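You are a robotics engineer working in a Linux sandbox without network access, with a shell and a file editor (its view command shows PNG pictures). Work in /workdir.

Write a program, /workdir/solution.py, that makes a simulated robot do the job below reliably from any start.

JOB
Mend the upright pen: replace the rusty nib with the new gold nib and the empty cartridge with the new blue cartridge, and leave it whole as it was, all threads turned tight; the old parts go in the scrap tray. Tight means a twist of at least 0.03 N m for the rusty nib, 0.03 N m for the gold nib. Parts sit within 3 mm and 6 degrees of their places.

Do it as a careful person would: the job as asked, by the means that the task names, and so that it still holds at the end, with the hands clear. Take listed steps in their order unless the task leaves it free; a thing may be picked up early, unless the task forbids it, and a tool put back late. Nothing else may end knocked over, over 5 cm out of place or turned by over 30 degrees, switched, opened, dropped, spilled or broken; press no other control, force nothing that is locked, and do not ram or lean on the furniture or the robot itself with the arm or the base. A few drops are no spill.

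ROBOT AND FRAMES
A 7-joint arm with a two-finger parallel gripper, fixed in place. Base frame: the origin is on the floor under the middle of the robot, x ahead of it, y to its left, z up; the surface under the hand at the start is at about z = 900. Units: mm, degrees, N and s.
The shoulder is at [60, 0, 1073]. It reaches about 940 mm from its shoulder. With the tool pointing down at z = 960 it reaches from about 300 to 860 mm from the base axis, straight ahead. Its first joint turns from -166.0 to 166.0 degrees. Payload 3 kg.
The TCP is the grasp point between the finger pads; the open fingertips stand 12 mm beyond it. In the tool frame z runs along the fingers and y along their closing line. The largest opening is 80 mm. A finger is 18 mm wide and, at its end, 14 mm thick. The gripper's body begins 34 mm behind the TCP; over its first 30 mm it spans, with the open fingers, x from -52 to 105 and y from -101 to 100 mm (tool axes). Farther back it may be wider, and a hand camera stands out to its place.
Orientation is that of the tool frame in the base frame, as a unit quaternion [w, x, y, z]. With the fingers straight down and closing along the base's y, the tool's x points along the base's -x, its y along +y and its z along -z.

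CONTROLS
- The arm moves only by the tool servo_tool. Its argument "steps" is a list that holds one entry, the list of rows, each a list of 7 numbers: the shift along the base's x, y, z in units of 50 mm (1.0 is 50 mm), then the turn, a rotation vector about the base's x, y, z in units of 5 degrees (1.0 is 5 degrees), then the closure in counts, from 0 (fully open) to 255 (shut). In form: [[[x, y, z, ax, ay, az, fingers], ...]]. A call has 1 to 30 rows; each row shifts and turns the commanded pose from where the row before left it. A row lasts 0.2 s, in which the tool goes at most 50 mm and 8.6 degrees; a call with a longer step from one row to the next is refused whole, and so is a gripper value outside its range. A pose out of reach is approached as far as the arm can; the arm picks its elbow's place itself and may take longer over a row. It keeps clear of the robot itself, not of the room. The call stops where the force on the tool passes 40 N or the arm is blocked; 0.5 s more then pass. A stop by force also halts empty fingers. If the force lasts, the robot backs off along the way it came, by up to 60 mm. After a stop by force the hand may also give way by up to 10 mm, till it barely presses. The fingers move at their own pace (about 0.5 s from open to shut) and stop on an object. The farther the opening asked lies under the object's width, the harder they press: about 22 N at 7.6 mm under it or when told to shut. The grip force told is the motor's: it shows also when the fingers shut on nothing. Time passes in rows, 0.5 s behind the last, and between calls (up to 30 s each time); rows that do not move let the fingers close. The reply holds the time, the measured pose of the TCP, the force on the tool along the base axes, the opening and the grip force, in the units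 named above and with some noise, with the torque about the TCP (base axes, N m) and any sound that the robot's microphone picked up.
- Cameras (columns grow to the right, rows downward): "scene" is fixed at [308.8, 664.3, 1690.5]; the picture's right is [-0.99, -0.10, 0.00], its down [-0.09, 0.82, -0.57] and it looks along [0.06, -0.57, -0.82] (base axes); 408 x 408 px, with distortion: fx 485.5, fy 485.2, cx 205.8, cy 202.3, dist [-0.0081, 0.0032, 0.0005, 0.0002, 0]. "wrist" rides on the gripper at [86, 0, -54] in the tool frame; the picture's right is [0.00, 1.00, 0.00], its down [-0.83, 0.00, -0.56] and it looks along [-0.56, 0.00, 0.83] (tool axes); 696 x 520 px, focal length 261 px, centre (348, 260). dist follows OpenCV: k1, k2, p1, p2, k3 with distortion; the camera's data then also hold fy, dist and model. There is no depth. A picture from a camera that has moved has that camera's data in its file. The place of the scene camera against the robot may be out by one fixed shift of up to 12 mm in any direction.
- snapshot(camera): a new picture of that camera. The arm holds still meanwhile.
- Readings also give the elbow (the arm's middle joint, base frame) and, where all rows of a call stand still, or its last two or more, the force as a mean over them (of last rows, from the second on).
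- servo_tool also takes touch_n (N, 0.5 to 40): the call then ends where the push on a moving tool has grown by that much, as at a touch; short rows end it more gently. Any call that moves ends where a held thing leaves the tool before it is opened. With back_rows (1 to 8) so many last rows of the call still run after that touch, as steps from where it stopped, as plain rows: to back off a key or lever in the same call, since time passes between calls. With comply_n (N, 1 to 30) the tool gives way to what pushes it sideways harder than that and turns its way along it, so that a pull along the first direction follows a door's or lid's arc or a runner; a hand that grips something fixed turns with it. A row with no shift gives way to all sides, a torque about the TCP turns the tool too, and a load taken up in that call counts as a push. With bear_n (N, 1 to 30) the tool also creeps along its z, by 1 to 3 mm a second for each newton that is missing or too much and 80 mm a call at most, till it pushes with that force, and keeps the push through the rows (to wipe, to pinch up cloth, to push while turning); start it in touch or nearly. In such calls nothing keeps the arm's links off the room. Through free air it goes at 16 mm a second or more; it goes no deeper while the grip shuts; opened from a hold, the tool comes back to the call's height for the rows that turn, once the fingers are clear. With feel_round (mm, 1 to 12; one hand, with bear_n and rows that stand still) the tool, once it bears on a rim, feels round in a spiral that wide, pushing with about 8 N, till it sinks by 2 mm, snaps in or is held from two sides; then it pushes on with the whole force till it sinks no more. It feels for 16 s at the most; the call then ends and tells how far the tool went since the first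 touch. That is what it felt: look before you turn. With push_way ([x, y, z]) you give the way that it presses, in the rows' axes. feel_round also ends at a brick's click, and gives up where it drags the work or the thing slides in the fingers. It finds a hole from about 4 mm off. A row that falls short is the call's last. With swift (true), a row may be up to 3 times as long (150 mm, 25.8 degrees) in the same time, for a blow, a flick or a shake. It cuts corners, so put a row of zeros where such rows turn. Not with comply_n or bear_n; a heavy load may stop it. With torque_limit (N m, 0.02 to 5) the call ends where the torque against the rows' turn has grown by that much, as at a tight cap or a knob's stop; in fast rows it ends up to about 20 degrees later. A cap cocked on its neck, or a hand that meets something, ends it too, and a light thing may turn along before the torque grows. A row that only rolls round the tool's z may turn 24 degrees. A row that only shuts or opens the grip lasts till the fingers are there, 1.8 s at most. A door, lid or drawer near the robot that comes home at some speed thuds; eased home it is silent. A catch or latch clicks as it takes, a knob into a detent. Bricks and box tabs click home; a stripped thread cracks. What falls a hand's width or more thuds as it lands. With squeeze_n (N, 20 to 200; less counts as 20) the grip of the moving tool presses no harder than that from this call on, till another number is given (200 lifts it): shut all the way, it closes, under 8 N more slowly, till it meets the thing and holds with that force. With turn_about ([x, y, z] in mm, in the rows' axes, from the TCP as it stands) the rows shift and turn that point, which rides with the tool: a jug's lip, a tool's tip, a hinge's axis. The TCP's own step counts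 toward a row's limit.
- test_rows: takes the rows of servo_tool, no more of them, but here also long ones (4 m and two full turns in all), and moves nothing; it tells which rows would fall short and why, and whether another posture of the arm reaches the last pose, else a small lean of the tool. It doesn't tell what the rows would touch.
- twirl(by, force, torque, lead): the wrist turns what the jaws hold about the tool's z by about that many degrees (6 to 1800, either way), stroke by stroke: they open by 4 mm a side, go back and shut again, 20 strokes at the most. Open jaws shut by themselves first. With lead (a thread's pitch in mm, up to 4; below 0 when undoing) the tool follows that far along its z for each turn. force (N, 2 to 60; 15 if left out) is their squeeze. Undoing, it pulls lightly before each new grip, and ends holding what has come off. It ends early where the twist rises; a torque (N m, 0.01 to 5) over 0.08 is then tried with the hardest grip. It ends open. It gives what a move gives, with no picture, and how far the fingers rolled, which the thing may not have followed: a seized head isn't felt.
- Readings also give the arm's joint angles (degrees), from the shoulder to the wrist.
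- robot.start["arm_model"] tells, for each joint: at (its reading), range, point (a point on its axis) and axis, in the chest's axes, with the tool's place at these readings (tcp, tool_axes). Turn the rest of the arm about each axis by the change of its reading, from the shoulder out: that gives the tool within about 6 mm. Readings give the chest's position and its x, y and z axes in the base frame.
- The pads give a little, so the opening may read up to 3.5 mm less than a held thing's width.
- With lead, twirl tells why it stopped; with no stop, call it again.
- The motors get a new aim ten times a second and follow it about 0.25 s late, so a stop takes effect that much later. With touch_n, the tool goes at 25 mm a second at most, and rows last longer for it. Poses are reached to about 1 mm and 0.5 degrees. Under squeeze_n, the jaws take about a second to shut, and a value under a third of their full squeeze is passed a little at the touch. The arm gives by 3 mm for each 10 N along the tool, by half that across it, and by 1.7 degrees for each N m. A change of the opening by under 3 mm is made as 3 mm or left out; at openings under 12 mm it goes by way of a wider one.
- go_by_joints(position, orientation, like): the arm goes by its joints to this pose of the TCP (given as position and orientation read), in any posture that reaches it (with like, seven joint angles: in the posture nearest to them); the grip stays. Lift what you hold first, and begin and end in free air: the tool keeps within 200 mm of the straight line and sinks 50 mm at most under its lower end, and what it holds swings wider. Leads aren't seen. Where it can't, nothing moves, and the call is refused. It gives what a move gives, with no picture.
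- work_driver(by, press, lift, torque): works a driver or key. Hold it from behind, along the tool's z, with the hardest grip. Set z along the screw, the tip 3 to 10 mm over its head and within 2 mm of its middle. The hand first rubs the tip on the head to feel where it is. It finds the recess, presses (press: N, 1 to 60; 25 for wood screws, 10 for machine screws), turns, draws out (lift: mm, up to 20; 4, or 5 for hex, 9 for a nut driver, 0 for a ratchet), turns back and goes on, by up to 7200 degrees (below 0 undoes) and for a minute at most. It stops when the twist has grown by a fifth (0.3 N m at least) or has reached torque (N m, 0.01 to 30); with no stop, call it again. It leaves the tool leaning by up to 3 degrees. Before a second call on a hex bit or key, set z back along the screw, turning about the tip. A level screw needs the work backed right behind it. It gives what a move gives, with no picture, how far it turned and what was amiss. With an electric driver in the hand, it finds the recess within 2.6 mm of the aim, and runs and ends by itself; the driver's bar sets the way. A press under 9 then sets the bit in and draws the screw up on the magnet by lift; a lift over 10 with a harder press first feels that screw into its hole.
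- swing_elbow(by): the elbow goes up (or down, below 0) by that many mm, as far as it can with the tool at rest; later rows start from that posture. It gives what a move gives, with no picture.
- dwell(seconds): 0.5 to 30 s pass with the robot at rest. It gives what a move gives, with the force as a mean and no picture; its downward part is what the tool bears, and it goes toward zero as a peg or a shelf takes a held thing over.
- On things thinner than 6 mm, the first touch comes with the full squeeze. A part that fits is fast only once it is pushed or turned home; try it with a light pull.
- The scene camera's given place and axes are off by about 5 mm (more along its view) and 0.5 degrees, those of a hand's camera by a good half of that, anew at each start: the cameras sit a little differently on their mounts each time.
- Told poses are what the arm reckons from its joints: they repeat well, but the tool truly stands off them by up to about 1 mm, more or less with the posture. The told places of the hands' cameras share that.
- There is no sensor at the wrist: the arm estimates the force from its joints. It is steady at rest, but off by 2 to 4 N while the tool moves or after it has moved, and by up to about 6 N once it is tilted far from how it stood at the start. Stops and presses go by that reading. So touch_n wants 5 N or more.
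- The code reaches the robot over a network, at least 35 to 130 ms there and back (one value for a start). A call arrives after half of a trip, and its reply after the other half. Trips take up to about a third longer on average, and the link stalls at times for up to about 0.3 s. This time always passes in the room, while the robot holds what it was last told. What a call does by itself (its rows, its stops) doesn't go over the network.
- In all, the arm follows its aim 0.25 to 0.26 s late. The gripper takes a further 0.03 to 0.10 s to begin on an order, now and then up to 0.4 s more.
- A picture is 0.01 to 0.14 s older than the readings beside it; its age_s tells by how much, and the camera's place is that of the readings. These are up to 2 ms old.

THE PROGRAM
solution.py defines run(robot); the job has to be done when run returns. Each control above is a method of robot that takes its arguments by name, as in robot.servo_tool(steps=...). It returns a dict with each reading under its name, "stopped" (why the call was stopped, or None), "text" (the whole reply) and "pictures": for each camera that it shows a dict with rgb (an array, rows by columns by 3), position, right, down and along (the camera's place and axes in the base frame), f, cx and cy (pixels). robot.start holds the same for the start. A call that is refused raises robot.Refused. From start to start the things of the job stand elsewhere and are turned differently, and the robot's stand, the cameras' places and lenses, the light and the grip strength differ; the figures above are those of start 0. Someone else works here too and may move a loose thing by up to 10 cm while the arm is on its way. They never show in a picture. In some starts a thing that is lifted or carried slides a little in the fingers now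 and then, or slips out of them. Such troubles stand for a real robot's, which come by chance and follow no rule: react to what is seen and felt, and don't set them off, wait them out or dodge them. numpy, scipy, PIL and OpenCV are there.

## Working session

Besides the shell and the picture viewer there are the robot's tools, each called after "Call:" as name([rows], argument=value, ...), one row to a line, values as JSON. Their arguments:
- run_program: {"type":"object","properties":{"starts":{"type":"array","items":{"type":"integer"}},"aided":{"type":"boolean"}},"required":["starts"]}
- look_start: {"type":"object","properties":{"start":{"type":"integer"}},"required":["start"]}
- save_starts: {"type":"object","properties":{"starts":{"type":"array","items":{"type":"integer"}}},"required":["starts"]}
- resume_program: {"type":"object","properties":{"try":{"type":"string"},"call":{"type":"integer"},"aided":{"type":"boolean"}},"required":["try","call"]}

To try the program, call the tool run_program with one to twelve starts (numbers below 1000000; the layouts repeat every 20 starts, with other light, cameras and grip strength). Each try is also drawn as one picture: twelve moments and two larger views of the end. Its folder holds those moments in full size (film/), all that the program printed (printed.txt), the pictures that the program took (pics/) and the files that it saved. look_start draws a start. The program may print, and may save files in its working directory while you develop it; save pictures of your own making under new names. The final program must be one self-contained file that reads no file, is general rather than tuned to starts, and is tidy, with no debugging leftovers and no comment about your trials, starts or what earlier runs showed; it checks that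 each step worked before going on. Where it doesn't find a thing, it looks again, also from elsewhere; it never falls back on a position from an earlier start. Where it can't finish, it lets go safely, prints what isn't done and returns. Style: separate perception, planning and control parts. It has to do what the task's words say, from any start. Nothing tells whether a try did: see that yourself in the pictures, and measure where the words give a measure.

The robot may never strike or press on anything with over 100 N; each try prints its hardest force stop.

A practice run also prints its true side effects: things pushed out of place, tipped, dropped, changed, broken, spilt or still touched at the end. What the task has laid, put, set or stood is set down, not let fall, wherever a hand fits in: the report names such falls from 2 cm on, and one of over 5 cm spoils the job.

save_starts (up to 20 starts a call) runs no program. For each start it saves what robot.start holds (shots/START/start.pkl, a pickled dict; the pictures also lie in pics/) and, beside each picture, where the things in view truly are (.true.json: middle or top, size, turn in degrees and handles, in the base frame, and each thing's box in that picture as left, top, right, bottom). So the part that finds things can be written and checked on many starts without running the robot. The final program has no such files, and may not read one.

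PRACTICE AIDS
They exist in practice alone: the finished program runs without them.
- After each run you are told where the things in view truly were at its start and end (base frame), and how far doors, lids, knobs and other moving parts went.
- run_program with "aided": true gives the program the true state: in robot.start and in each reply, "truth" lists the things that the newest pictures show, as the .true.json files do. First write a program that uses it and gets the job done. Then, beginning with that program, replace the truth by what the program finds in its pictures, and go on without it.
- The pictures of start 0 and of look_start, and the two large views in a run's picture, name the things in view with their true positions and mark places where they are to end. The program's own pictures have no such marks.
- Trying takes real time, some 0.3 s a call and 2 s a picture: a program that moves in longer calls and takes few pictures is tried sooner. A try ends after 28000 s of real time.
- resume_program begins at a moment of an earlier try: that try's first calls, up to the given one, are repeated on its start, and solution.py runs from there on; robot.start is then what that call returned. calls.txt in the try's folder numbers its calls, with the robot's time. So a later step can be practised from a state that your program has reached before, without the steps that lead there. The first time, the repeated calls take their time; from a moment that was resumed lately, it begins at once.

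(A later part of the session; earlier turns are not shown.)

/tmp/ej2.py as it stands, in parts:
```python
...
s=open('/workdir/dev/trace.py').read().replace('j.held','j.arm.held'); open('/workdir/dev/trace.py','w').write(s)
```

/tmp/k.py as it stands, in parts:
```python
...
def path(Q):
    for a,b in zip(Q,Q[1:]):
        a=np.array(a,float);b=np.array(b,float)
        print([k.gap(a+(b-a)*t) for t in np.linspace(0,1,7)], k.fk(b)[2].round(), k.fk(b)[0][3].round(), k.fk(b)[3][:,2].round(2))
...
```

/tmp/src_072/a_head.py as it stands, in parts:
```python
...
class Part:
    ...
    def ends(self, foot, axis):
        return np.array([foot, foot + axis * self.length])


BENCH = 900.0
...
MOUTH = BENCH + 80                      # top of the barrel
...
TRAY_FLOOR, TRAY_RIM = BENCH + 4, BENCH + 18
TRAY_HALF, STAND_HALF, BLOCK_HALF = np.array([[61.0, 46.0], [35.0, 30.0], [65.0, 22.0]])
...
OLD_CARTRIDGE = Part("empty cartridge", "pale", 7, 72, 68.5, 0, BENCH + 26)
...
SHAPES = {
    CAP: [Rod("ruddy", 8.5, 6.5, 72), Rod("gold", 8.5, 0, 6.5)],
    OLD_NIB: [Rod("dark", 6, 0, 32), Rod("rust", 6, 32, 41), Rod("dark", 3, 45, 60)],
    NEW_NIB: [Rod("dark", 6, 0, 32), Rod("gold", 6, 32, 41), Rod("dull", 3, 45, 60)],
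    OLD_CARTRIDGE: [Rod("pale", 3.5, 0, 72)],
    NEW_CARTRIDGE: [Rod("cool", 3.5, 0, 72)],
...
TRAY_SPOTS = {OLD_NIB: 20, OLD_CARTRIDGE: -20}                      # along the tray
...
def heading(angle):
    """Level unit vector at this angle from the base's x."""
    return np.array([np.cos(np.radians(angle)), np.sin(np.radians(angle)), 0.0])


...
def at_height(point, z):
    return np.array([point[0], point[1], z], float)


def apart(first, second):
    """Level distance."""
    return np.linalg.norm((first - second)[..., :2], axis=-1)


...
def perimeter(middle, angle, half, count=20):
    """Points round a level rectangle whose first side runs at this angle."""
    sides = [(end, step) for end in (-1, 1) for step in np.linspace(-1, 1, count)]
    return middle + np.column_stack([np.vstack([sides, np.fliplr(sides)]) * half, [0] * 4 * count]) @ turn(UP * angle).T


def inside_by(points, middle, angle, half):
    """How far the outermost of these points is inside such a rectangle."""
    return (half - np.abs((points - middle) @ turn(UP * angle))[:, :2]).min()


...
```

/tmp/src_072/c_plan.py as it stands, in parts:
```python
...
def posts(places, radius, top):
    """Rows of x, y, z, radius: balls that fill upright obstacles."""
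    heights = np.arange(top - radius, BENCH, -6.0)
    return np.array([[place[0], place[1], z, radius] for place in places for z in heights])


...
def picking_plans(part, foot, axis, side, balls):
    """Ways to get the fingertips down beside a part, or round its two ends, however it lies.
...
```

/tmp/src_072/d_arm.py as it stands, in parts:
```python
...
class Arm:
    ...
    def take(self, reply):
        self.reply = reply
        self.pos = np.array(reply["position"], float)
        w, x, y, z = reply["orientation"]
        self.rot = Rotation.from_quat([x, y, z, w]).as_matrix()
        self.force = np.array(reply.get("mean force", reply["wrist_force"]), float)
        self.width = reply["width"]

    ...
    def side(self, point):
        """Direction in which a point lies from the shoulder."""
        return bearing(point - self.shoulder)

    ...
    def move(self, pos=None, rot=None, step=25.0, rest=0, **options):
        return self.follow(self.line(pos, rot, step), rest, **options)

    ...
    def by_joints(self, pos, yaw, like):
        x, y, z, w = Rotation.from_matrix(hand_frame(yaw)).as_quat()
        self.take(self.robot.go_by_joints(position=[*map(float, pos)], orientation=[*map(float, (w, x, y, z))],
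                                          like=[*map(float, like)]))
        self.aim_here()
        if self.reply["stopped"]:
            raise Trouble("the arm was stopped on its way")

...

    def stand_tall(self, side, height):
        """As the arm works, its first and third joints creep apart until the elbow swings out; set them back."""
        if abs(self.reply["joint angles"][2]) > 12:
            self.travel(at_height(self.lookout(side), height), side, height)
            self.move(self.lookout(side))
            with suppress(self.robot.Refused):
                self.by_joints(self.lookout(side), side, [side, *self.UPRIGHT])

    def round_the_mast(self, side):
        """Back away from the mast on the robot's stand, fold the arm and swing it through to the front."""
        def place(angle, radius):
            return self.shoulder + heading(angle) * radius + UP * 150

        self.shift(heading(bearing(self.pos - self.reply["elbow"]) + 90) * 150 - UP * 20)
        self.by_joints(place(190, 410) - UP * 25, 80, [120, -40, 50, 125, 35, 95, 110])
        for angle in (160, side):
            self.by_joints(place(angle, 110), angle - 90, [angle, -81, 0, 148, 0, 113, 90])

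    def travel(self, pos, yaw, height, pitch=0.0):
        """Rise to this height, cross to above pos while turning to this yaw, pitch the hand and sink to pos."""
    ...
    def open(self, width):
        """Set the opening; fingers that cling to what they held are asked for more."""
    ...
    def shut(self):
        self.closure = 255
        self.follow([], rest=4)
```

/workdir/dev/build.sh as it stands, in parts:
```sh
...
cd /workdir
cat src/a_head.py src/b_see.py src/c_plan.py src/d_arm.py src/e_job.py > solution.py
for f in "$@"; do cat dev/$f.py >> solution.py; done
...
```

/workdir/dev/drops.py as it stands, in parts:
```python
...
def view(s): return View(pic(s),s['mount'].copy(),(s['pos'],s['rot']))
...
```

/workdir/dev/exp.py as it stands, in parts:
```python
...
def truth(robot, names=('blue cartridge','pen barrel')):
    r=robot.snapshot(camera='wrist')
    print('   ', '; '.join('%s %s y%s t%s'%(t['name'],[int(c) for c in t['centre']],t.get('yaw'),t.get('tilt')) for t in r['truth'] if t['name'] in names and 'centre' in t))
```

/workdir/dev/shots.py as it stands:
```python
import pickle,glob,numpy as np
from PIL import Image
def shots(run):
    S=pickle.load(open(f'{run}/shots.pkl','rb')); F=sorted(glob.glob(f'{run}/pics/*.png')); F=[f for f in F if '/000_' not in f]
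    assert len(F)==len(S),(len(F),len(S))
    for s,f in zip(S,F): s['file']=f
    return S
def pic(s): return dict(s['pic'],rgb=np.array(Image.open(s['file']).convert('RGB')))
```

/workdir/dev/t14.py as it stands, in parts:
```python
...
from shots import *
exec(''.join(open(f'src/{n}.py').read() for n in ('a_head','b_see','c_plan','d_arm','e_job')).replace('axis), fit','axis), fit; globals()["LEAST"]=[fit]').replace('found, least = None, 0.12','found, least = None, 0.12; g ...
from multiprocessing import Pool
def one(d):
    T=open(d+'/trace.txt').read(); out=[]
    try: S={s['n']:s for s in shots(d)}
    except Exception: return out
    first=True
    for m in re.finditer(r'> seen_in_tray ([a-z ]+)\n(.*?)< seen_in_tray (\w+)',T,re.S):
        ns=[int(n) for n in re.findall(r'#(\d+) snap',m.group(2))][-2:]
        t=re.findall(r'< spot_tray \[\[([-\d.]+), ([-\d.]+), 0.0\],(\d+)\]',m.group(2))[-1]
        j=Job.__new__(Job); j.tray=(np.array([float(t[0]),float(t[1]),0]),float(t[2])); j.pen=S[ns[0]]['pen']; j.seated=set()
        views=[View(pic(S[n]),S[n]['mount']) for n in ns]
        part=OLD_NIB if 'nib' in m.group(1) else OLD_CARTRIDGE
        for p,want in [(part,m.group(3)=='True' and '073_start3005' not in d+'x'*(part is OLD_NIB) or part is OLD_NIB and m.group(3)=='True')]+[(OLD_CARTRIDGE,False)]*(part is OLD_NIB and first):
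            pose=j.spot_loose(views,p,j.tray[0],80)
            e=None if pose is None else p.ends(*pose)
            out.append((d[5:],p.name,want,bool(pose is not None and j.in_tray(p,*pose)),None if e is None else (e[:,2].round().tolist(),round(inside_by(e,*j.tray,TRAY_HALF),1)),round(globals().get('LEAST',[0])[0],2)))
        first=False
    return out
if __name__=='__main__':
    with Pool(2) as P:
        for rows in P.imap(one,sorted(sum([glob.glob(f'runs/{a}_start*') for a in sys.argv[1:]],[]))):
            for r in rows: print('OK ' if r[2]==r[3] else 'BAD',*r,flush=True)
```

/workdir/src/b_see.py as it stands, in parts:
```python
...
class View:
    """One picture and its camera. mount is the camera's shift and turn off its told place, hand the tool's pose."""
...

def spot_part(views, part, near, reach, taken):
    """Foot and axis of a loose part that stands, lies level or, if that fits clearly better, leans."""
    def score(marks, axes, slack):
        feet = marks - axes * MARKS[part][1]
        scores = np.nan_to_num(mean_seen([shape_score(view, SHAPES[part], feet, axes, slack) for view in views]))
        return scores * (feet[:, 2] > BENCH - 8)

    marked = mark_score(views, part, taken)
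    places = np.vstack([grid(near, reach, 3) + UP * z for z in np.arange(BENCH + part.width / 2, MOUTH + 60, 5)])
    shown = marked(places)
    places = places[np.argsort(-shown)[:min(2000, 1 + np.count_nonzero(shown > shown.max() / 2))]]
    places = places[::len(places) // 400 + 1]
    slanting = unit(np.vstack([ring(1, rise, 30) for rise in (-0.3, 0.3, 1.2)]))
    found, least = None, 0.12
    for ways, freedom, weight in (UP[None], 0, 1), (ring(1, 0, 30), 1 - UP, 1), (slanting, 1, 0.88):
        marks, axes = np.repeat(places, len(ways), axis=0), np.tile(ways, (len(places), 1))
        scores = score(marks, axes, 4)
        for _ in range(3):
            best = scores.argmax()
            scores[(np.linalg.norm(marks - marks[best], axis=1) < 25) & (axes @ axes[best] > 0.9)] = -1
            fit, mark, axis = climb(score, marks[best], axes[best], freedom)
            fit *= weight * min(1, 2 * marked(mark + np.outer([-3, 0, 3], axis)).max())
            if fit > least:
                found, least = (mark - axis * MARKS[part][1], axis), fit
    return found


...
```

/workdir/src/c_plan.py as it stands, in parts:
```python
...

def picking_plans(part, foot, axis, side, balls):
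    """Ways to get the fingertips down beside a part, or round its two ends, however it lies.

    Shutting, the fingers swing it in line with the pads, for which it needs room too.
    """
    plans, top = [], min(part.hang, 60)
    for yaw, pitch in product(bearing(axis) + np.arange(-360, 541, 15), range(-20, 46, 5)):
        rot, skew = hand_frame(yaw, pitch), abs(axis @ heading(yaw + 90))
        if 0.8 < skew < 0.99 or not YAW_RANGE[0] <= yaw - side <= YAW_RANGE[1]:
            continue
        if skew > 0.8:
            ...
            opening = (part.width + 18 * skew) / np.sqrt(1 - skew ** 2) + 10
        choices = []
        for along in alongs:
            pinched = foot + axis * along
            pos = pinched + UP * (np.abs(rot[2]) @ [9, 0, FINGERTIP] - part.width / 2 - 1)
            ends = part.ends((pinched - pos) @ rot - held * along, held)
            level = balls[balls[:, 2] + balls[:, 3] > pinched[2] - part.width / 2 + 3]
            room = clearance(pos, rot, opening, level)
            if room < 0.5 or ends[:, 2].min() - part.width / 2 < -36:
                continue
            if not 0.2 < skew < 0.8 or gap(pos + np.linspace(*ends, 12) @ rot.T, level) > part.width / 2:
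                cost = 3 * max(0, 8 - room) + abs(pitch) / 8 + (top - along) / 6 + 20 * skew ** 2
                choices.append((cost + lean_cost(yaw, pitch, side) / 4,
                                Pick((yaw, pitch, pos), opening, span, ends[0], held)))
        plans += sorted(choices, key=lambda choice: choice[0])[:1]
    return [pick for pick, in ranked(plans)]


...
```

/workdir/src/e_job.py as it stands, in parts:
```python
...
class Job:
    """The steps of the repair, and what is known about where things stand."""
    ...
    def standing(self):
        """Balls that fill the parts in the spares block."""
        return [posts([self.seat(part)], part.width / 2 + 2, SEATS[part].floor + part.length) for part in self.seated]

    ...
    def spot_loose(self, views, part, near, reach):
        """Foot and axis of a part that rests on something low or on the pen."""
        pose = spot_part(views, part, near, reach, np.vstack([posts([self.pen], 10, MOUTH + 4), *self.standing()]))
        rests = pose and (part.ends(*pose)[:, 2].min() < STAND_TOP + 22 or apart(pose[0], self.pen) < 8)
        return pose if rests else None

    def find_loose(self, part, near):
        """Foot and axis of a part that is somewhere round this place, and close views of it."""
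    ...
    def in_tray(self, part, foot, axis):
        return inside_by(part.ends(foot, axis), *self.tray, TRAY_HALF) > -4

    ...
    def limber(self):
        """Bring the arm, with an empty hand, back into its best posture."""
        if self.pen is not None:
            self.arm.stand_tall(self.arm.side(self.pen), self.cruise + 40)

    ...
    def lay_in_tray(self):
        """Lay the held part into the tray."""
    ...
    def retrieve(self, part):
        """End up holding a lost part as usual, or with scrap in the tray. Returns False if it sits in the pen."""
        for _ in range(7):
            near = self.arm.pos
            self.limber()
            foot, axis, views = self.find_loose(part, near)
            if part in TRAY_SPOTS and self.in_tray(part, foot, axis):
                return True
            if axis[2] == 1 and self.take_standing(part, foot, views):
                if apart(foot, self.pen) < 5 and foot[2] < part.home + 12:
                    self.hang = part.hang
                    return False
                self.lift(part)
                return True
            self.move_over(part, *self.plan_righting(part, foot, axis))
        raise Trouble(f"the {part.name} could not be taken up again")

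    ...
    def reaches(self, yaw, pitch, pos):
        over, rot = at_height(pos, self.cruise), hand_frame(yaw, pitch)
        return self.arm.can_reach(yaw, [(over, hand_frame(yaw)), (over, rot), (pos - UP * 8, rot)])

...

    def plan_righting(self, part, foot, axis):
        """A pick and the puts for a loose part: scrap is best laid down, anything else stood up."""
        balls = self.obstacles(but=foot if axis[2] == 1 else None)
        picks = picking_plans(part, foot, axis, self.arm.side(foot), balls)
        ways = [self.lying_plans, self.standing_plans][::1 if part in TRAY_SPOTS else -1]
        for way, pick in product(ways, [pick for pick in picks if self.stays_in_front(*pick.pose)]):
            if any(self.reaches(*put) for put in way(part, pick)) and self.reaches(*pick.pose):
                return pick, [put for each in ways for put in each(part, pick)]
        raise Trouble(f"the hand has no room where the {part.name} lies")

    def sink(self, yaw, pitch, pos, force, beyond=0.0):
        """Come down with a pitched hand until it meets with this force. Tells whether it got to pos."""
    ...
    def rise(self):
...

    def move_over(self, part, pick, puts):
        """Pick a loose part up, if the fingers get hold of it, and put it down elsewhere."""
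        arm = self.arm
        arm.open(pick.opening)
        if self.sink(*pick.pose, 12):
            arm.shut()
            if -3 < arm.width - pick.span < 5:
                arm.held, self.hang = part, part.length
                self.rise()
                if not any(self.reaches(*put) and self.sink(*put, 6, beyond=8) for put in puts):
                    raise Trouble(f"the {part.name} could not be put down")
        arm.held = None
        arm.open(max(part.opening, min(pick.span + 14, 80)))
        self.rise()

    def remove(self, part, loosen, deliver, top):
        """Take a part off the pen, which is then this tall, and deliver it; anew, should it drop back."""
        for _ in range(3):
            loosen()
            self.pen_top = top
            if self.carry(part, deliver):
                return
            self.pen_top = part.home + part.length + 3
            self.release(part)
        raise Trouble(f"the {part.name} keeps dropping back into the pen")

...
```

```bash
cd /workdir && grep -A14 "> seen_in_tray empty" runs/072_start3007/trace.txt | cut -c1-140; cat > dev/t15.py <<'E'
"""Scores of every spot_part call in find_loose, against the truth."""
import sys,re,glob; sys.path.insert(0,'dev')
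from shots import *
exec(''.join(open(f'src/{n}.py').read() for n in ('a_head','b_see','c_plan','d_arm','e_job')).replace('axis), fit','axis), fit; globals()["LEAST"]=[fit]').replace('    marked = mark_score','    globals()["LEAST"]=[0]\n    marked = mark_score'))
from multiprocessing import Pool
P={p.name:p for p in SHAPES}
def jobs(d):
    T=open(d+'/trace.txt').read()
    try: S={s['n']:s for s in shots(d)}
    except Exception: return
    tr=re.findall(r'< spot_tray \[\[([-\d.]+), ([-\d.]+), 0.0\],(\d+)\]',T)[0]
    for m in re.finditer(r'^( *)> find_loose ([a-z ]+) \[.*?\n((?:\1 .*\n)*)',T,re.M):
        if sys.argv[1] not in m.group(2): continue
        for seg in m.group(3).split('< spot_part')[:-1]:
            ns=[int(n) for n in re.findall(r'#(\d+) snap',seg)]
            if len(ns)==4: yield d,m.group(2),[S[n] for n in ns],tr
def one(a):
    d,name,ss,tr=a; p=P[name]
    j=Job.__new__(Job); j.tray=(np.array([float(tr[0]),float(tr[1]),0]),float(tr[2])); j.pen=ss[0]['pen']; j.seated=set()
    views=[View(pic(s),s['mount']) for s in ss]; z=ss[0]['pos'][2]
    pose=j.spot_loose(views,p,ss[0]['pos'],60 if z<1100 else 190+z-1065)
    t=[t for s in ss for t in s['truth'] or [] if name in t['name'] and 'centre' in t and 'goal' not in t['name']]
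    miss=None if pose is None or not t else int(np.linalg.norm(p.ends(*pose).mean(axis=0)-t[0]['centre']))
    return d[5:],name,ss[0]['n'],int(z),'truth',t and (t[0]['centre'],t[0].get('tilt')),'miss',miss,'score',round(LEAST[0],2)
if __name__=='__main__':
    J=[x for d in sorted(sum([glob.glob(f'runs/{a}_start*') for a in sys.argv[2:]],[])) for x in jobs(d)]
    with Pool(2) as Q:
        for r in Q.imap(one,J): print(*r,flush=True)
E
time python3 dev/t15.py empty 061 064 065 073
```

```text
        > seen_in_tray empty cartridge
          > measure_tray
            #175 servo t 317.9 [290.5, 375.0, 1065.6] F [-1.28, 0.63, -0.11] w 21.4
            #176 snap [290.5, 375.0, 1065.6] 
            > find_tray [V] [290.7, 376.2, 0.0]
              < spot_tray [[293.7, 373.2, 0.0],135]
          #177 servo t 321.6 [293.3, 372.0, 1065.3] F [-1.69, -0.24, 0.53] w 21.4
          #178 snap [293.3, 372.0, 1065.3] 
          #179 servo t 325.1 [293.3, 372.0, 1065.3] F [0.65, -1.08, 1.6] w 21.4
          #180 snap [293.3, 372.0, 1065.3] 
          < spot_part [[340.5, 356.3, 907.3],[-1.0, 0.1, 0.0]]
        < seen_in_tray True
      < carry True
> limber
> fit_new_cartridge
061_start2000 empty cartridge 199 1126 truth ([402.0, 189.0, 904.0], 90) miss 1 score 0.87
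061_start2000 empty cartridge 207 1065 truth ([402.0, 189.0, 904.0], 90) miss 1 score 0.84
061_start2000 empty cartridge 223 1125 truth ([418.0, 187.0, 904.0], 90) miss 1 score 0.82
061_start2000 empty cartridge 231 1065 truth ([418.0, 187.0, 904.0], 90) miss 1 score 0.78
061_start2000 empty cartridge 247 1125 truth ([419.0, 187.0, 904.0], 90) miss 1 score 0.83
061_start2000 empty cartridge 255 1065 truth ([419.0, 187.0, 904.0], 90) miss 1 score 0.77
061_start2000 empty cartridge 272 1124 truth ([475.0, 180.0, 904.0], 90) miss 1 score 0.85
061_start2000 empty cartridge 280 1064 truth ([475.0, 180.0, 904.0], 90) miss 0 score 0.85
061_start2005 empty cartridge 420 1124 truth ([353.0, 242.0, 904.0], 90) miss 2 score 0.95
061_start2005 empty cartridge 428 1065 truth ([353.0, 242.0, 904.0], 90) miss 1 score 0.95
061_start2007 empty cartridge 233 1125 truth ([220.0, 445.0, 936.0], 0) miss 13 score 0.61
061_start2007 empty cartridge 241 1065 truth ([220.0, 445.0, 936.0], 0) miss 10 score 0.57
061_start2007 empty cartridge 272 1125 truth ([68.0, 594.0, 966.0], 1) miss 9 score 0.57
061_start2007 empty cartridge 280 1064 truth ([68.0, 594.0, 966.0], 1) miss 7 score 0.55
061_start2008 empty cartridge 189 1124 truth ([286.0, 426.0, 918.0], 109) miss 2 score 0.7
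061_start2008 empty cartridge 197 1064 truth ([286.0, 426.0, 918.0], 109) miss 2 score 0.7
064_start2004 empty cartridge 243 1125 truth ([514.0, 57.0, 908.0], 90) miss 3 score 0.91
064_start2004 empty cartridge 251 1065 truth ([514.0, 57.0, 908.0], 90) miss 2 score 0.86
064_start2007 empty cartridge 212 1125 truth ([417.0, 332.0, 904.0], 90) miss 1 score 0.93
064_start2007 empty cartridge 220 1064 truth ([417.0, 332.0, 904.0], 90) miss 0 score 0.96
064_start2007 empty cartridge 252 1124 truth ([302.0, 363.0, 908.0], 90) miss 1 score 0.86
064_start2007 empty cartridge 260 1065 truth ([302.0, 363.0, 908.0], 90) miss 1 score 0.89
064_start2009 empty cartridge 231 1125 truth ([290.0, 338.0, 908.0], 90) miss 4 score 0.96
064_start2009 empty cartridge 239 1065 truth ([290.0, 338.0, 908.0], 90) miss 2 score 0.96
064_start2010 empty cartridge 216 1125 truth ([384.0, 164.0, 908.0], 90) miss 3 score 0.76
064_start2010 empty cartridge 224 1065 truth ([384.0, 164.0, 908.0], 90) miss 3 score 0.81
073_start3004 empty cartridge 153 1124 truth ([513.0, 254.0, 1004.0], 18) miss 181 score 0.31
073_start3004 empty cartridge 161 1063 truth ([513.0, 254.0, 1004.0], 18) miss 199 score 0.32
073_start3004 empty cartridge 169 1064 truth ([513.0, 254.0, 1004.0], 18) miss 185 score 0.3
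073_start3004 empty cartridge 177 1064 truth ([513.0, 254.0, 1004.0], 18) miss 213 score 0.25
073_start3004 empty cartridge 185 1234 truth ([513.0, 254.0, 1004.0], 18) miss 81 score 0.41
073_start3004 empty cartridge 193 1065 truth ([513.0, 254.0, 1004.0], 18) miss 33 score 0.29
073_start3004 empty cartridge 201 1080 truth ([513.0, 254.0, 1004.0], 18) miss 62 score 0.3
073_start3004 empty cartridge 209 1064 truth ([513.0, 254.0, 1004.0], 18) miss None score 0.26
073_start3004 empty cartridge 217 1124 truth ([513.0, 254.0, 1004.0], 18) miss 82 score 0.44
073_start3004 empty cartridge 225 1064 truth ([513.0, 254.0, 1004.0], 18) miss None score 0.28
073_start3004 empty cartridge 233 1063 truth ([513.0, 254.0, 1004.0], 18) miss 77 score 0.3
073_start3004 empty cartridge 241 1124 truth ([513.0, 254.0, 1004.0], 18) miss 78 score 0.39
073_start3004 empty cartridge 249 1064 truth ([513.0, 254.0, 1004.0], 18) miss None score 0.24
073_start3004 empty cartridge 257 1087 truth ([513.0, 254.0, 1004.0], 18) miss 48 score 0.31
073_start3005 empty cartridge 153 1125 truth ([564.0, 286.0, 904.0], 90) miss 2 score 0.92
073_start3005 empty cartridge 161 1065 truth ([564.0, 286.0, 904.0], 90) miss 0 score 0.93
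073_start3005 empty cartridge 182 1124 truth ([564.0, 286.0, 904.0], 90) miss 2 score 0.91
073_start3005 empty cartridge 190 1064 truth ([564.0, 286.0, 904.0], 90) miss 1 score 0.93
073_start3005 empty cartridge 208 1125 truth ([565.0, 286.0, 904.0], 90) miss 2 score 0.92
073_start3005 empty cartridge 216 1064 truth ([565.0, 286.0, 904.0], 90) miss 2 score 0.92
073_start3005 empty cartridge 234 1124 truth ([565.0, 286.0, 904.0], 90) miss 2 score 0.91
073_start3005 empty cartridge 242 1064 truth ([565.0, 286.0, 904.0], 90) miss 2 score 0.93
073_start3005 empty cartridge 260 1124 truth ([565.0, 286.0, 904.0], 90) miss 2 score 0.92
073_start3005 empty cartridge 268 1064 truth ([565.0, 286.0, 904.0], 90) miss 1 score 0.93
073_start3005 empty cartridge 286 1124 truth ([566.0, 288.0, 904.0], 90) miss 1 score 0.92
073_start3005 empty cartridge 294 1064 truth ([566.0, 288.0, 904.0], 90) miss 1 score 0.93
073_start3005 empty cartridge 314 1124 truth ([567.0, 288.0, 904.0], 90) miss 2 score 0.93
073_start3005 empty cartridge 322 1063 truth ([567.0, 288.0, 904.0], 90) miss 2 score 0.94
073_start3011 empty cartridge 163 1124 truth ([650.0, 327.0, 904.0], 90) miss 1 score 0.94
073_start3011 empty cartridge 171 1063 truth ([650.0, 327.0, 904.0], 90) miss 2 score 0.96
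073_start3011 empty cartridge 199 1125 truth ([523.0, 135.0, 908.0], 90) miss 2 score 0.9
073_start3011 empty cartridge 207 1065 truth ([523.0, 135.0, 908.0], 90) miss 2 score 0.91
073_start3012 empty cartridge 152 1124 truth ([144.0, 518.0, 1002.0], 9) miss 12 score 0.42
073_start3012 empty cartridge 160 1084 truth ([144.0, 518.0, 1002.0], 9) miss None score 0.32
real	0m50.440s
user	1m34.723s
sys	0m3.427s
```

```bash
cd /workdir && python3 - <<'E'
def sub(p,old,new):
    s=open(p).read(); assert s.count(old)==1,(p,old,s.count(old)); open(p,'w').write(s.replace(old,new))
# posture reset
s=open('src/d_arm.py').read()
old=s[s.index('    def stand_tall('):s.index('    def round_the_mast(')]
sub('src/d_arm.py',old,'''    def stand_tall(self, side, height):
        """As the arm works, its first and third joints creep apart until the elbow swings out.

        They are set back high over the bench, at the reach where the upper arm stands plumb and both share one axis.
        """
        if abs(self.reply["joint angles"][2]) > 12:
            place = at_height(self.shoulder + heading(side) * 550, BENCH + 380)
            self.travel(at_height(self.aim_pos, height), side, height)
            self.move(place)
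            with suppress(self.robot.Refused):
                self.take(self.robot.swing_elbow(by=250))
            with suppress(self.robot.Refused):
                self.by_joints(place, side, [side, *self.UPRIGHT])

''')
# steep leans
sub('src/b_see.py','for rise in (-0.3, 0.3, 1.2)]','for rise in (-0.3, 0.3, 1.2, 3.5)]')
# the tray's rim
sub('src/e_job.py','''        pose = spot_part(views, part, near, reach, np.vstack([posts([self.pen], 10, MOUTH + 4), *self.standing()]))
''','''        taken = [posts([self.pen], 10, MOUTH + 4), *self.standing()]
        if part is OLD_CARTRIDGE:       # as pale and as thin as the tray's rim
            taken.append([[x, y, TRAY_RIM + 3, 0] for x, y, _ in perimeter(*self.tray, TRAY_HALF + 2, 40)])
        pose = spot_part(views, part, near, reach, np.vstack(taken))
''')
E
python3 dev/t14.py 069 072 073 2>&1 | grep empty | sort -k3,5 -s | cut -c1-130; python3 dev/t15.py empty 061 073 | grep -v 3005
```

```text
OK  069_start2005 empty cartridge False False ([906.0, 906.0], np.float64(-6.2)) 0.52
OK  069_start3000 empty cartridge False False ([906.0, 906.0], np.float64(-5.4)) 0.5
OK  069_start3010 empty cartridge False False ([915.0, 893.0], np.float64(-12.1)) 0.45
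OK  069_start3013 empty cartridge False False ([903.0, 913.0], np.float64(-7.2)) 0.48
BAD 069_start3015 empty cartridge False True ([953.0, 925.0], np.float64(5.6)) 0.32
OK  069_start3016 empty cartridge False False ([899.0, 971.0], np.float64(-5.1)) 0.42
OK  069_start3017 empty cartridge False False ([906.0, 906.0], np.float64(-5.8)) 0.42
OK  069_start3018 empty cartridge False False ([908.0, 908.0], np.float64(-9.6)) 0.48
OK  069_start3019 empty cartridge False False ([905.0, 913.0], np.float64(-5.8)) 0.46
OK  072_start3001 empty cartridge False False ([902.0, 902.0], np.float64(-9.0)) 0.47
OK  072_start3002 empty cartridge False False ([916.0, 897.0], np.float64(-9.3)) 0.44
OK  072_start3003 empty cartridge False False ([898.0, 960.0], np.float64(-45.3)) 0.47
OK  072_start3006 empty cartridge False False ([908.0, 908.0], np.float64(-4.3)) 0.49
OK  072_start3007 empty cartridge False False ([920.0, 895.0], np.float64(-10.3)) 0.48
OK  072_start3008 empty cartridge False False ([907.0, 907.0], np.float64(-5.8)) 0.56
BAD 072_start3009 empty cartridge False True ([907.0, 907.0], np.float64(-3.6)) 0.45
OK  072_start3011 empty cartridge False False ([907.0, 907.0], np.float64(-5.5)) 0.49
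OK  072_start3012 empty cartridge False False ([908.0, 908.0], np.float64(-7.6)) 0.49
OK  072_start3014 empty cartridge False False ([901.0, 918.0], np.float64(-8.8)) 0.43
OK  072_start3015 empty cartridge False False ([895.0, 967.0], np.float64(-6.8)) 0.24
OK  072_start3018 empty cartridge False False ([906.0, 906.0], np.float64(-6.2)) 0.5
OK  073_start3004 empty cartridge False False ([900.0, 900.0], np.float64(-14.0)) 0.48
OK  073_start3005 empty cartridge False False ([906.0, 906.0], np.float64(-6.0)) 0.52
BAD 073_start3005 empty cartridge False True ([898.0, 970.0], np.float64(8.8)) 0.25
OK  073_start3011 empty cartridge False False ([903.0, 903.0], np.float64(-7.9)) 0.54
OK  073_start3012 empty cartridge False False ([906.0, 906.0], np.float64(-8.0)) 0.55
OK  069_start2005 empty cartridge True True ([909.0, 909.0], np.float64(11.9)) 0.9
OK  069_start3000 empty cartridge True True ([909.0, 909.0], np.float64(12.6)) 0.91
OK  069_start3010 empty cartridge True True ([909.0, 909.0], np.float64(12.0)) 0.92
OK  069_start3013 empty cartridge True True ([909.0, 909.0], np.float64(12.5)) 0.93
OK  069_start3015 empty cartridge True True ([910.0, 910.0], np.float64(10.4)) 0.92
OK  069_start3016 empty cartridge True True ([908.0, 908.0], np.float64(13.2)) 0.93
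OK  069_start3017 empty cartridge True True ([907.0, 907.0], np.float64(12.6)) 0.92
OK  069_start3018 empty cartridge True True ([911.0, 911.0], np.float64(12.8)) 0.94
OK  069_start3019 empty cartridge True True ([909.0, 909.0], np.float64(13.2)) 0.91
OK  072_start3001 empty cartridge True True ([909.0, 909.0], np.float64(17.7)) 0.92
OK  072_start3002 empty cartridge True True ([907.0, 907.0], np.float64(21.2)) 0.93
OK  072_start3003 empty cartridge True True ([907.0, 907.0], np.float64(13.5)) 0.92
OK  072_start3006 empty cartridge True True ([906.0, 906.0], np.float64(16.5)) 0.93
OK  072_start3007 empty cartridge True True ([907.0, 907.0], np.float64(16.0)) 0.9
OK  072_start3008 empty cartridge True True ([908.0, 908.0], np.float64(19.2)) 0.91
OK  072_start3009 empty cartridge True True ([907.0, 907.0], np.float64(13.9)) 0.9
OK  072_start3011 empty cartridge True True ([910.0, 910.0], np.float64(4.3)) 0.93
OK  072_start3014 empty cartridge True True ([909.0, 909.0], np.float64(17.5)) 0.92
OK  072_start3015 empty cartridge True True ([909.0, 909.0], np.float64(1.6)) 0.92
OK  072_start3018 empty cartridge True True ([911.0, 911.0], np.float64(19.4)) 0.91
OK  073_start3011 empty cartridge True True ([910.0, 910.0], np.float64(4.1)) 0.91
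OK  073_start3012 empty cartridge True True ([908.0, 908.0], np.float64(11.2)) 0.89
061_start2000 empty cartridge 199 1126 truth ([402.0, 189.0, 904.0], 90) miss 1 score 0.87
061_start2000 empty cartridge 207 1065 truth ([402.0, 189.0, 904.0], 90) miss 1 score 0.84
061_start2000 empty cartridge 223 1125 truth ([418.0, 187.0, 904.0], 90) miss 1 score 0.82
061_start2000 empty cartridge 231 1065 truth ([418.0, 187.0, 904.0], 90) miss 1 score 0.78
061_start2000 empty cartridge 247 1125 truth ([419.0, 187.0, 904.0], 90) miss 1 score 0.83
061_start2000 empty cartridge 255 1065 truth ([419.0, 187.0, 904.0], 90) miss 0 score 0.77
061_start2000 empty cartridge 272 1124 truth ([475.0, 180.0, 904.0], 90) miss 1 score 0.85
061_start2000 empty cartridge 280 1064 truth ([475.0, 180.0, 904.0], 90) miss 0 score 0.85
061_start2005 empty cartridge 420 1124 truth ([353.0, 242.0, 904.0], 90) miss 2 score 0.95
061_start2005 empty cartridge 428 1065 truth ([353.0, 242.0, 904.0], 90) miss 1 score 0.95
061_start2007 empty cartridge 233 1125 truth ([220.0, 445.0, 936.0], 0) miss 8 score 0.62
061_start2007 empty cartridge 241 1065 truth ([220.0, 445.0, 936.0], 0) miss 10 score 0.57
061_start2007 empty cartridge 272 1125 truth ([68.0, 594.0, 966.0], 1) miss 9 score 0.57
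061_start2007 empty cartridge 280 1064 truth ([68.0, 594.0, 966.0], 1) miss 7 score 0.55
061_start2008 empty cartridge 189 1124 truth ([286.0, 426.0, 918.0], 109) miss 2 score 0.7
061_start2008 empty cartridge 197 1064 truth ([286.0, 426.0, 918.0], 109) miss 2 score 0.7
073_start3004 empty cartridge 153 1124 truth ([513.0, 254.0, 1004.0], 18) miss 11 score 0.6
073_start3004 empty cartridge 161 1063 truth ([513.0, 254.0, 1004.0], 18) miss 199 score 0.32
073_start3004 empty cartridge 169 1064 truth ([513.0, 254.0, 1004.0], 18) miss 185 score 0.3
073_start3004 empty cartridge 177 1064 truth ([513.0, 254.0, 1004.0], 18) miss 187 score 0.23
073_start3004 empty cartridge 185 1234 truth ([513.0, 254.0, 1004.0], 18) miss 8 score 0.6
073_start3004 empty cartridge 193 1065 truth ([513.0, 254.0, 1004.0], 18) miss 13 score 0.41
073_start3004 empty cartridge 201 1080 truth ([513.0, 254.0, 1004.0], 18) miss 10 score 0.46
073_start3004 empty cartridge 209 1064 truth ([513.0, 254.0, 1004.0], 18) miss 12 score 0.41
073_start3004 empty cartridge 217 1124 truth ([513.0, 254.0, 1004.0], 18) miss 82 score 0.44
073_start3004 empty cartridge 225 1064 truth ([513.0, 254.0, 1004.0], 18) miss 12 score 0.44
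073_start3004 empty cartridge 233 1063 truth ([513.0, 254.0, 1004.0], 18) miss 11 score 0.39
073_start3004 empty cartridge 241 1124 truth ([513.0, 254.0, 1004.0], 18) miss 7 score 0.58
073_start3004 empty cartridge 249 1064 truth ([513.0, 254.0, 1004.0], 18) miss 7 score 0.54
073_start3004 empty cartridge 257 1087 truth ([513.0, 254.0, 1004.0], 18) miss 12 score 0.56
073_start3011 empty cartridge 163 1124 truth ([650.0, 327.0, 904.0], 90) miss 1 score 0.94
073_start3011 empty cartridge 171 1063 truth ([650.0, 327.0, 904.0], 90) miss 2 score 0.96
073_start3011 empty cartridge 199 1125 truth ([523.0, 135.0, 908.0], 90) miss 2 score 0.9
073_start3011 empty cartridge 207 1065 truth ([523.0, 135.0, 908.0], 90) miss 2 score 0.91
073_start3012 empty cartridge 152 1124 truth ([144.0, 518.0, 1002.0], 9) miss 5 score 0.62
073_start3012 empty cartridge 160 1084 truth ([144.0, 518.0, 1002.0], 9) miss 5 score 0.53
```

```bash
cd /workdir && python3 - <<'E'
def sub(p,old,new):
    s=open(p).read(); assert s.count(old)==1,(p,old,s.count(old)); open(p,'w').write(s.replace(old,new))
sub('src/b_see.py','''def spot_part(views''','''def least_fit(part, axis):
    """Many pale edges resemble the empty cartridge, so it has to fit well, above all where it lies in full view."""
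    if part is OLD_CARTRIDGE:
        return 0.35 if axis[2] > 0.9 else 0.62
    return 0.12


def spot_part(views''')
sub('src/b_see.py','found, least = None, 0.12\n','found, least = None, 0\n')
sub('src/b_see.py','            if fit > least:\n','            if fit > max(least, least_fit(part, axis)):\n')
sub('src/c_plan.py','''def picking_plans(part, foot, axis, side, balls):
    """Ways to get the fingertips down beside a part, or round its two ends, however it lies.
''','''def picking_plans(part, foot, axis, side, balls, missed):
    """Ways to get the fingertips down beside a part, or round its two ends, away from where it was missed before.
''')
sub('src/c_plan.py','''            if room < 0.5 or ends[:, 2].min() - part.width / 2 < -36:
''','''            if room < 0.5 or ends[:, 2].min() - part.width / 2 < -36 or any(apart(pos, miss) < 14 for miss in missed):
''')
sub('src/e_job.py','''        for _ in range(7):
            near = self.arm.pos
            self.limber()
            foot, axis, views = self.find_loose(part, near)
            if part in TRAY_SPOTS and self.in_tray(part, foot, axis):
                return True
''','''        near, missed = self.arm.pos, []
        self.limber()
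        for _ in range(7):
            foot, axis, views = self.find_loose(part, near)
            if part in TRAY_SPOTS and self.in_tray(part, foot, axis):
                return True
            self.limber()
''')
sub('src/e_job.py','''            self.move_over(part, *self.plan_righting(part, foot, axis))
''','''            pick, puts = self.plan_righting(part, foot, axis, missed[-2:])
            missed = [] if self.move_over(part, pick, puts) else [*missed, pick.pose[2]]
            near = self.arm.pos
''')
sub('src/e_job.py','def plan_righting(self, part, foot, axis):','def plan_righting(self, part, foot, axis, missed):')
sub('src/e_job.py','self.arm.side(foot), balls)','self.arm.side(foot), balls, missed)')
s=open('src/e_job.py').read()
old=s[s.index('    def move_over('):s.index('    def remove(')]
sub('src/e_job.py',old,'''    def move_over(self, part, pick, puts):
        """Pick a loose part up and put it down elsewhere, at worst in the tray. Tells whether the fingers got it."""
        arm, got = self.arm, False
        arm.open(pick.opening)
        if self.sink(*pick.pose, 12):
            arm.shut()
            got = -3 < arm.width - pick.span < 5
        if got:
            arm.held, self.hang = part, part.length
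            self.rise()
            if not any(self.reaches(*put) and self.sink(*put, 6, beyond=8) for put in puts):
                self.lay_in_tray()
        arm.held = None
        arm.open(max(part.opening, min(pick.span + 14, 80)))
        self.rise()
        return got

''')
E
sed -i "s/.replace('found, least = None, 0.12','found, least = None, 0.12; globals()\[\"LEAST\"\]=\[0\]')/.replace('    marked = mark_score','    globals()[\"LEAST\"]=[0]\\\\n    marked = mark_score')/" dev/t14.py
python3 dev/t14.py 059 060 069 072 073 2>&1 | awk '{print $1,$3,$5,$6}' | sort | uniq -c;  awk 'length>120' src/*.py; sh dev/build.sh inj2 trace
```

```text
      3 BAD empty False True
     23 OK empty False False
     22 OK empty True True
     25 OK rusty True True
```

```bash
cd /workdir && python3 dev/t14.py 069 072 073 2>&1 | grep -v "True True\|None"; grep -n "def least_fit" -A32 src/b_see.py
```

```text
OK  069_start3010 empty cartridge False False ([903.0, 975.0], np.float64(-6.1)) 0.39
OK  069_start3016 empty cartridge False False ([899.0, 971.0], np.float64(-5.1)) 0.42
BAD 069_start3018 empty cartridge False True ([907.0, 979.0], np.float64(-3.6)) 0.41
OK  072_start3003 empty cartridge False False ([901.0, 973.0], np.float64(-28.1)) 0.38
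OK  072_start3007 empty cartridge False False ([897.0, 969.0], np.float64(-6.2)) 0.36
BAD 072_start3012 empty cartridge False True ([898.0, 970.0], np.float64(-2.8)) 0.45
OK  072_start3018 empty cartridge False False ([900.0, 972.0], np.float64(-4.1)) 0.41
BAD 073_start3012 empty cartridge False True ([901.0, 973.0], np.float64(-2.7)) 0.4
307:def least_fit(part, axis):
308-    """Many pale edges resemble the empty cartridge, so it has to fit well, above all where it lies in full view."""
309-    if part is OLD_CARTRIDGE:
310-        return 0.35 if axis[2] > 0.9 else 0.62
311-    return 0.12
312-
313-
314-def spot_part(views, part, near, reach, taken):
315-    """Foot and axis of a loose part that stands, lies level or, if that fits clearly better, leans."""
316-    def score(marks, axes, slack):
317-        feet = marks - axes * MARKS[part][1]
318-        scores = np.nan_to_num(mean_seen([shape_score(view, SHAPES[part], feet, axes, slack) for view in views]))
319-        return scores * (feet[:, 2] > BENCH - 8)
320-
321-    marked = mark_score(views, part, taken)
322-    places = np.vstack([grid(near, reach, 3) + UP * z for z in np.arange(BENCH + part.width / 2, MOUTH + 60, 5)])
323-    shown = marked(places)
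324-    places = places[np.argsort(-shown)[:min(2000, 1 + np.count_nonzero(shown > shown.max() / 2))]]
325-    places = places[::len(places) // 400 + 1]
326-    slanting = unit(np.vstack([ring(1, rise, 30) for rise in (-0.3, 0.3, 1.2, 3.5)]))
327-    found, least = None, 0
328-    for ways, freedom, weight in (UP[None], 0, 1), (ring(1, 0, 30), 1 - UP, 1), (slanting, 1, 0.88):
329-        marks, axes = np.repeat(places, len(ways), axis=0), np.tile(ways, (len(places), 1))
330-        scores = score(marks, axes, 4)
331-        for _ in range(3):
332-            best = scores.argmax()
333-            scores[(np.linalg.norm(marks - marks[best], axis=1) < 25) & (axes @ axes[best] > 0.9)] = -1
334-            fit, mark, axis = climb(score, marks[best], axes[best], freedom)
335-            fit *= weight * min(1, 2 * marked(mark + np.outer([-3, 0, 3], axis)).max())
336-            if fit > max(least, least_fit(part, axis)):
337-                found, least = (mark - axis * MARKS[part][1], axis), fit
338-    return found
339-
```

```bash
cd /workdir && python3 - <<'E'
def sub(p,old,new):
    s=open(p).read(); assert s.count(old)==1,(p,old,s.count(old)); open(p,'w').write(s.replace(old,new))
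sub('src/e_job.py','return inside_by(part.ends(foot, axis), *self.tray, TRAY_HALF) > -4','return abs(axis[2]) < 0.6 and inside_by(part.ends(foot, axis), *self.tray, TRAY_HALF) > -4')
E
python3 dev/t14.py 069 072 073 2>&1 | awk '{print $1,$3,$5,$6}' | sort | uniq -c; sh dev/build.sh inj2 trace
```

```text
     26 OK empty False False
     22 OK empty True True
     25 OK rusty True True
```

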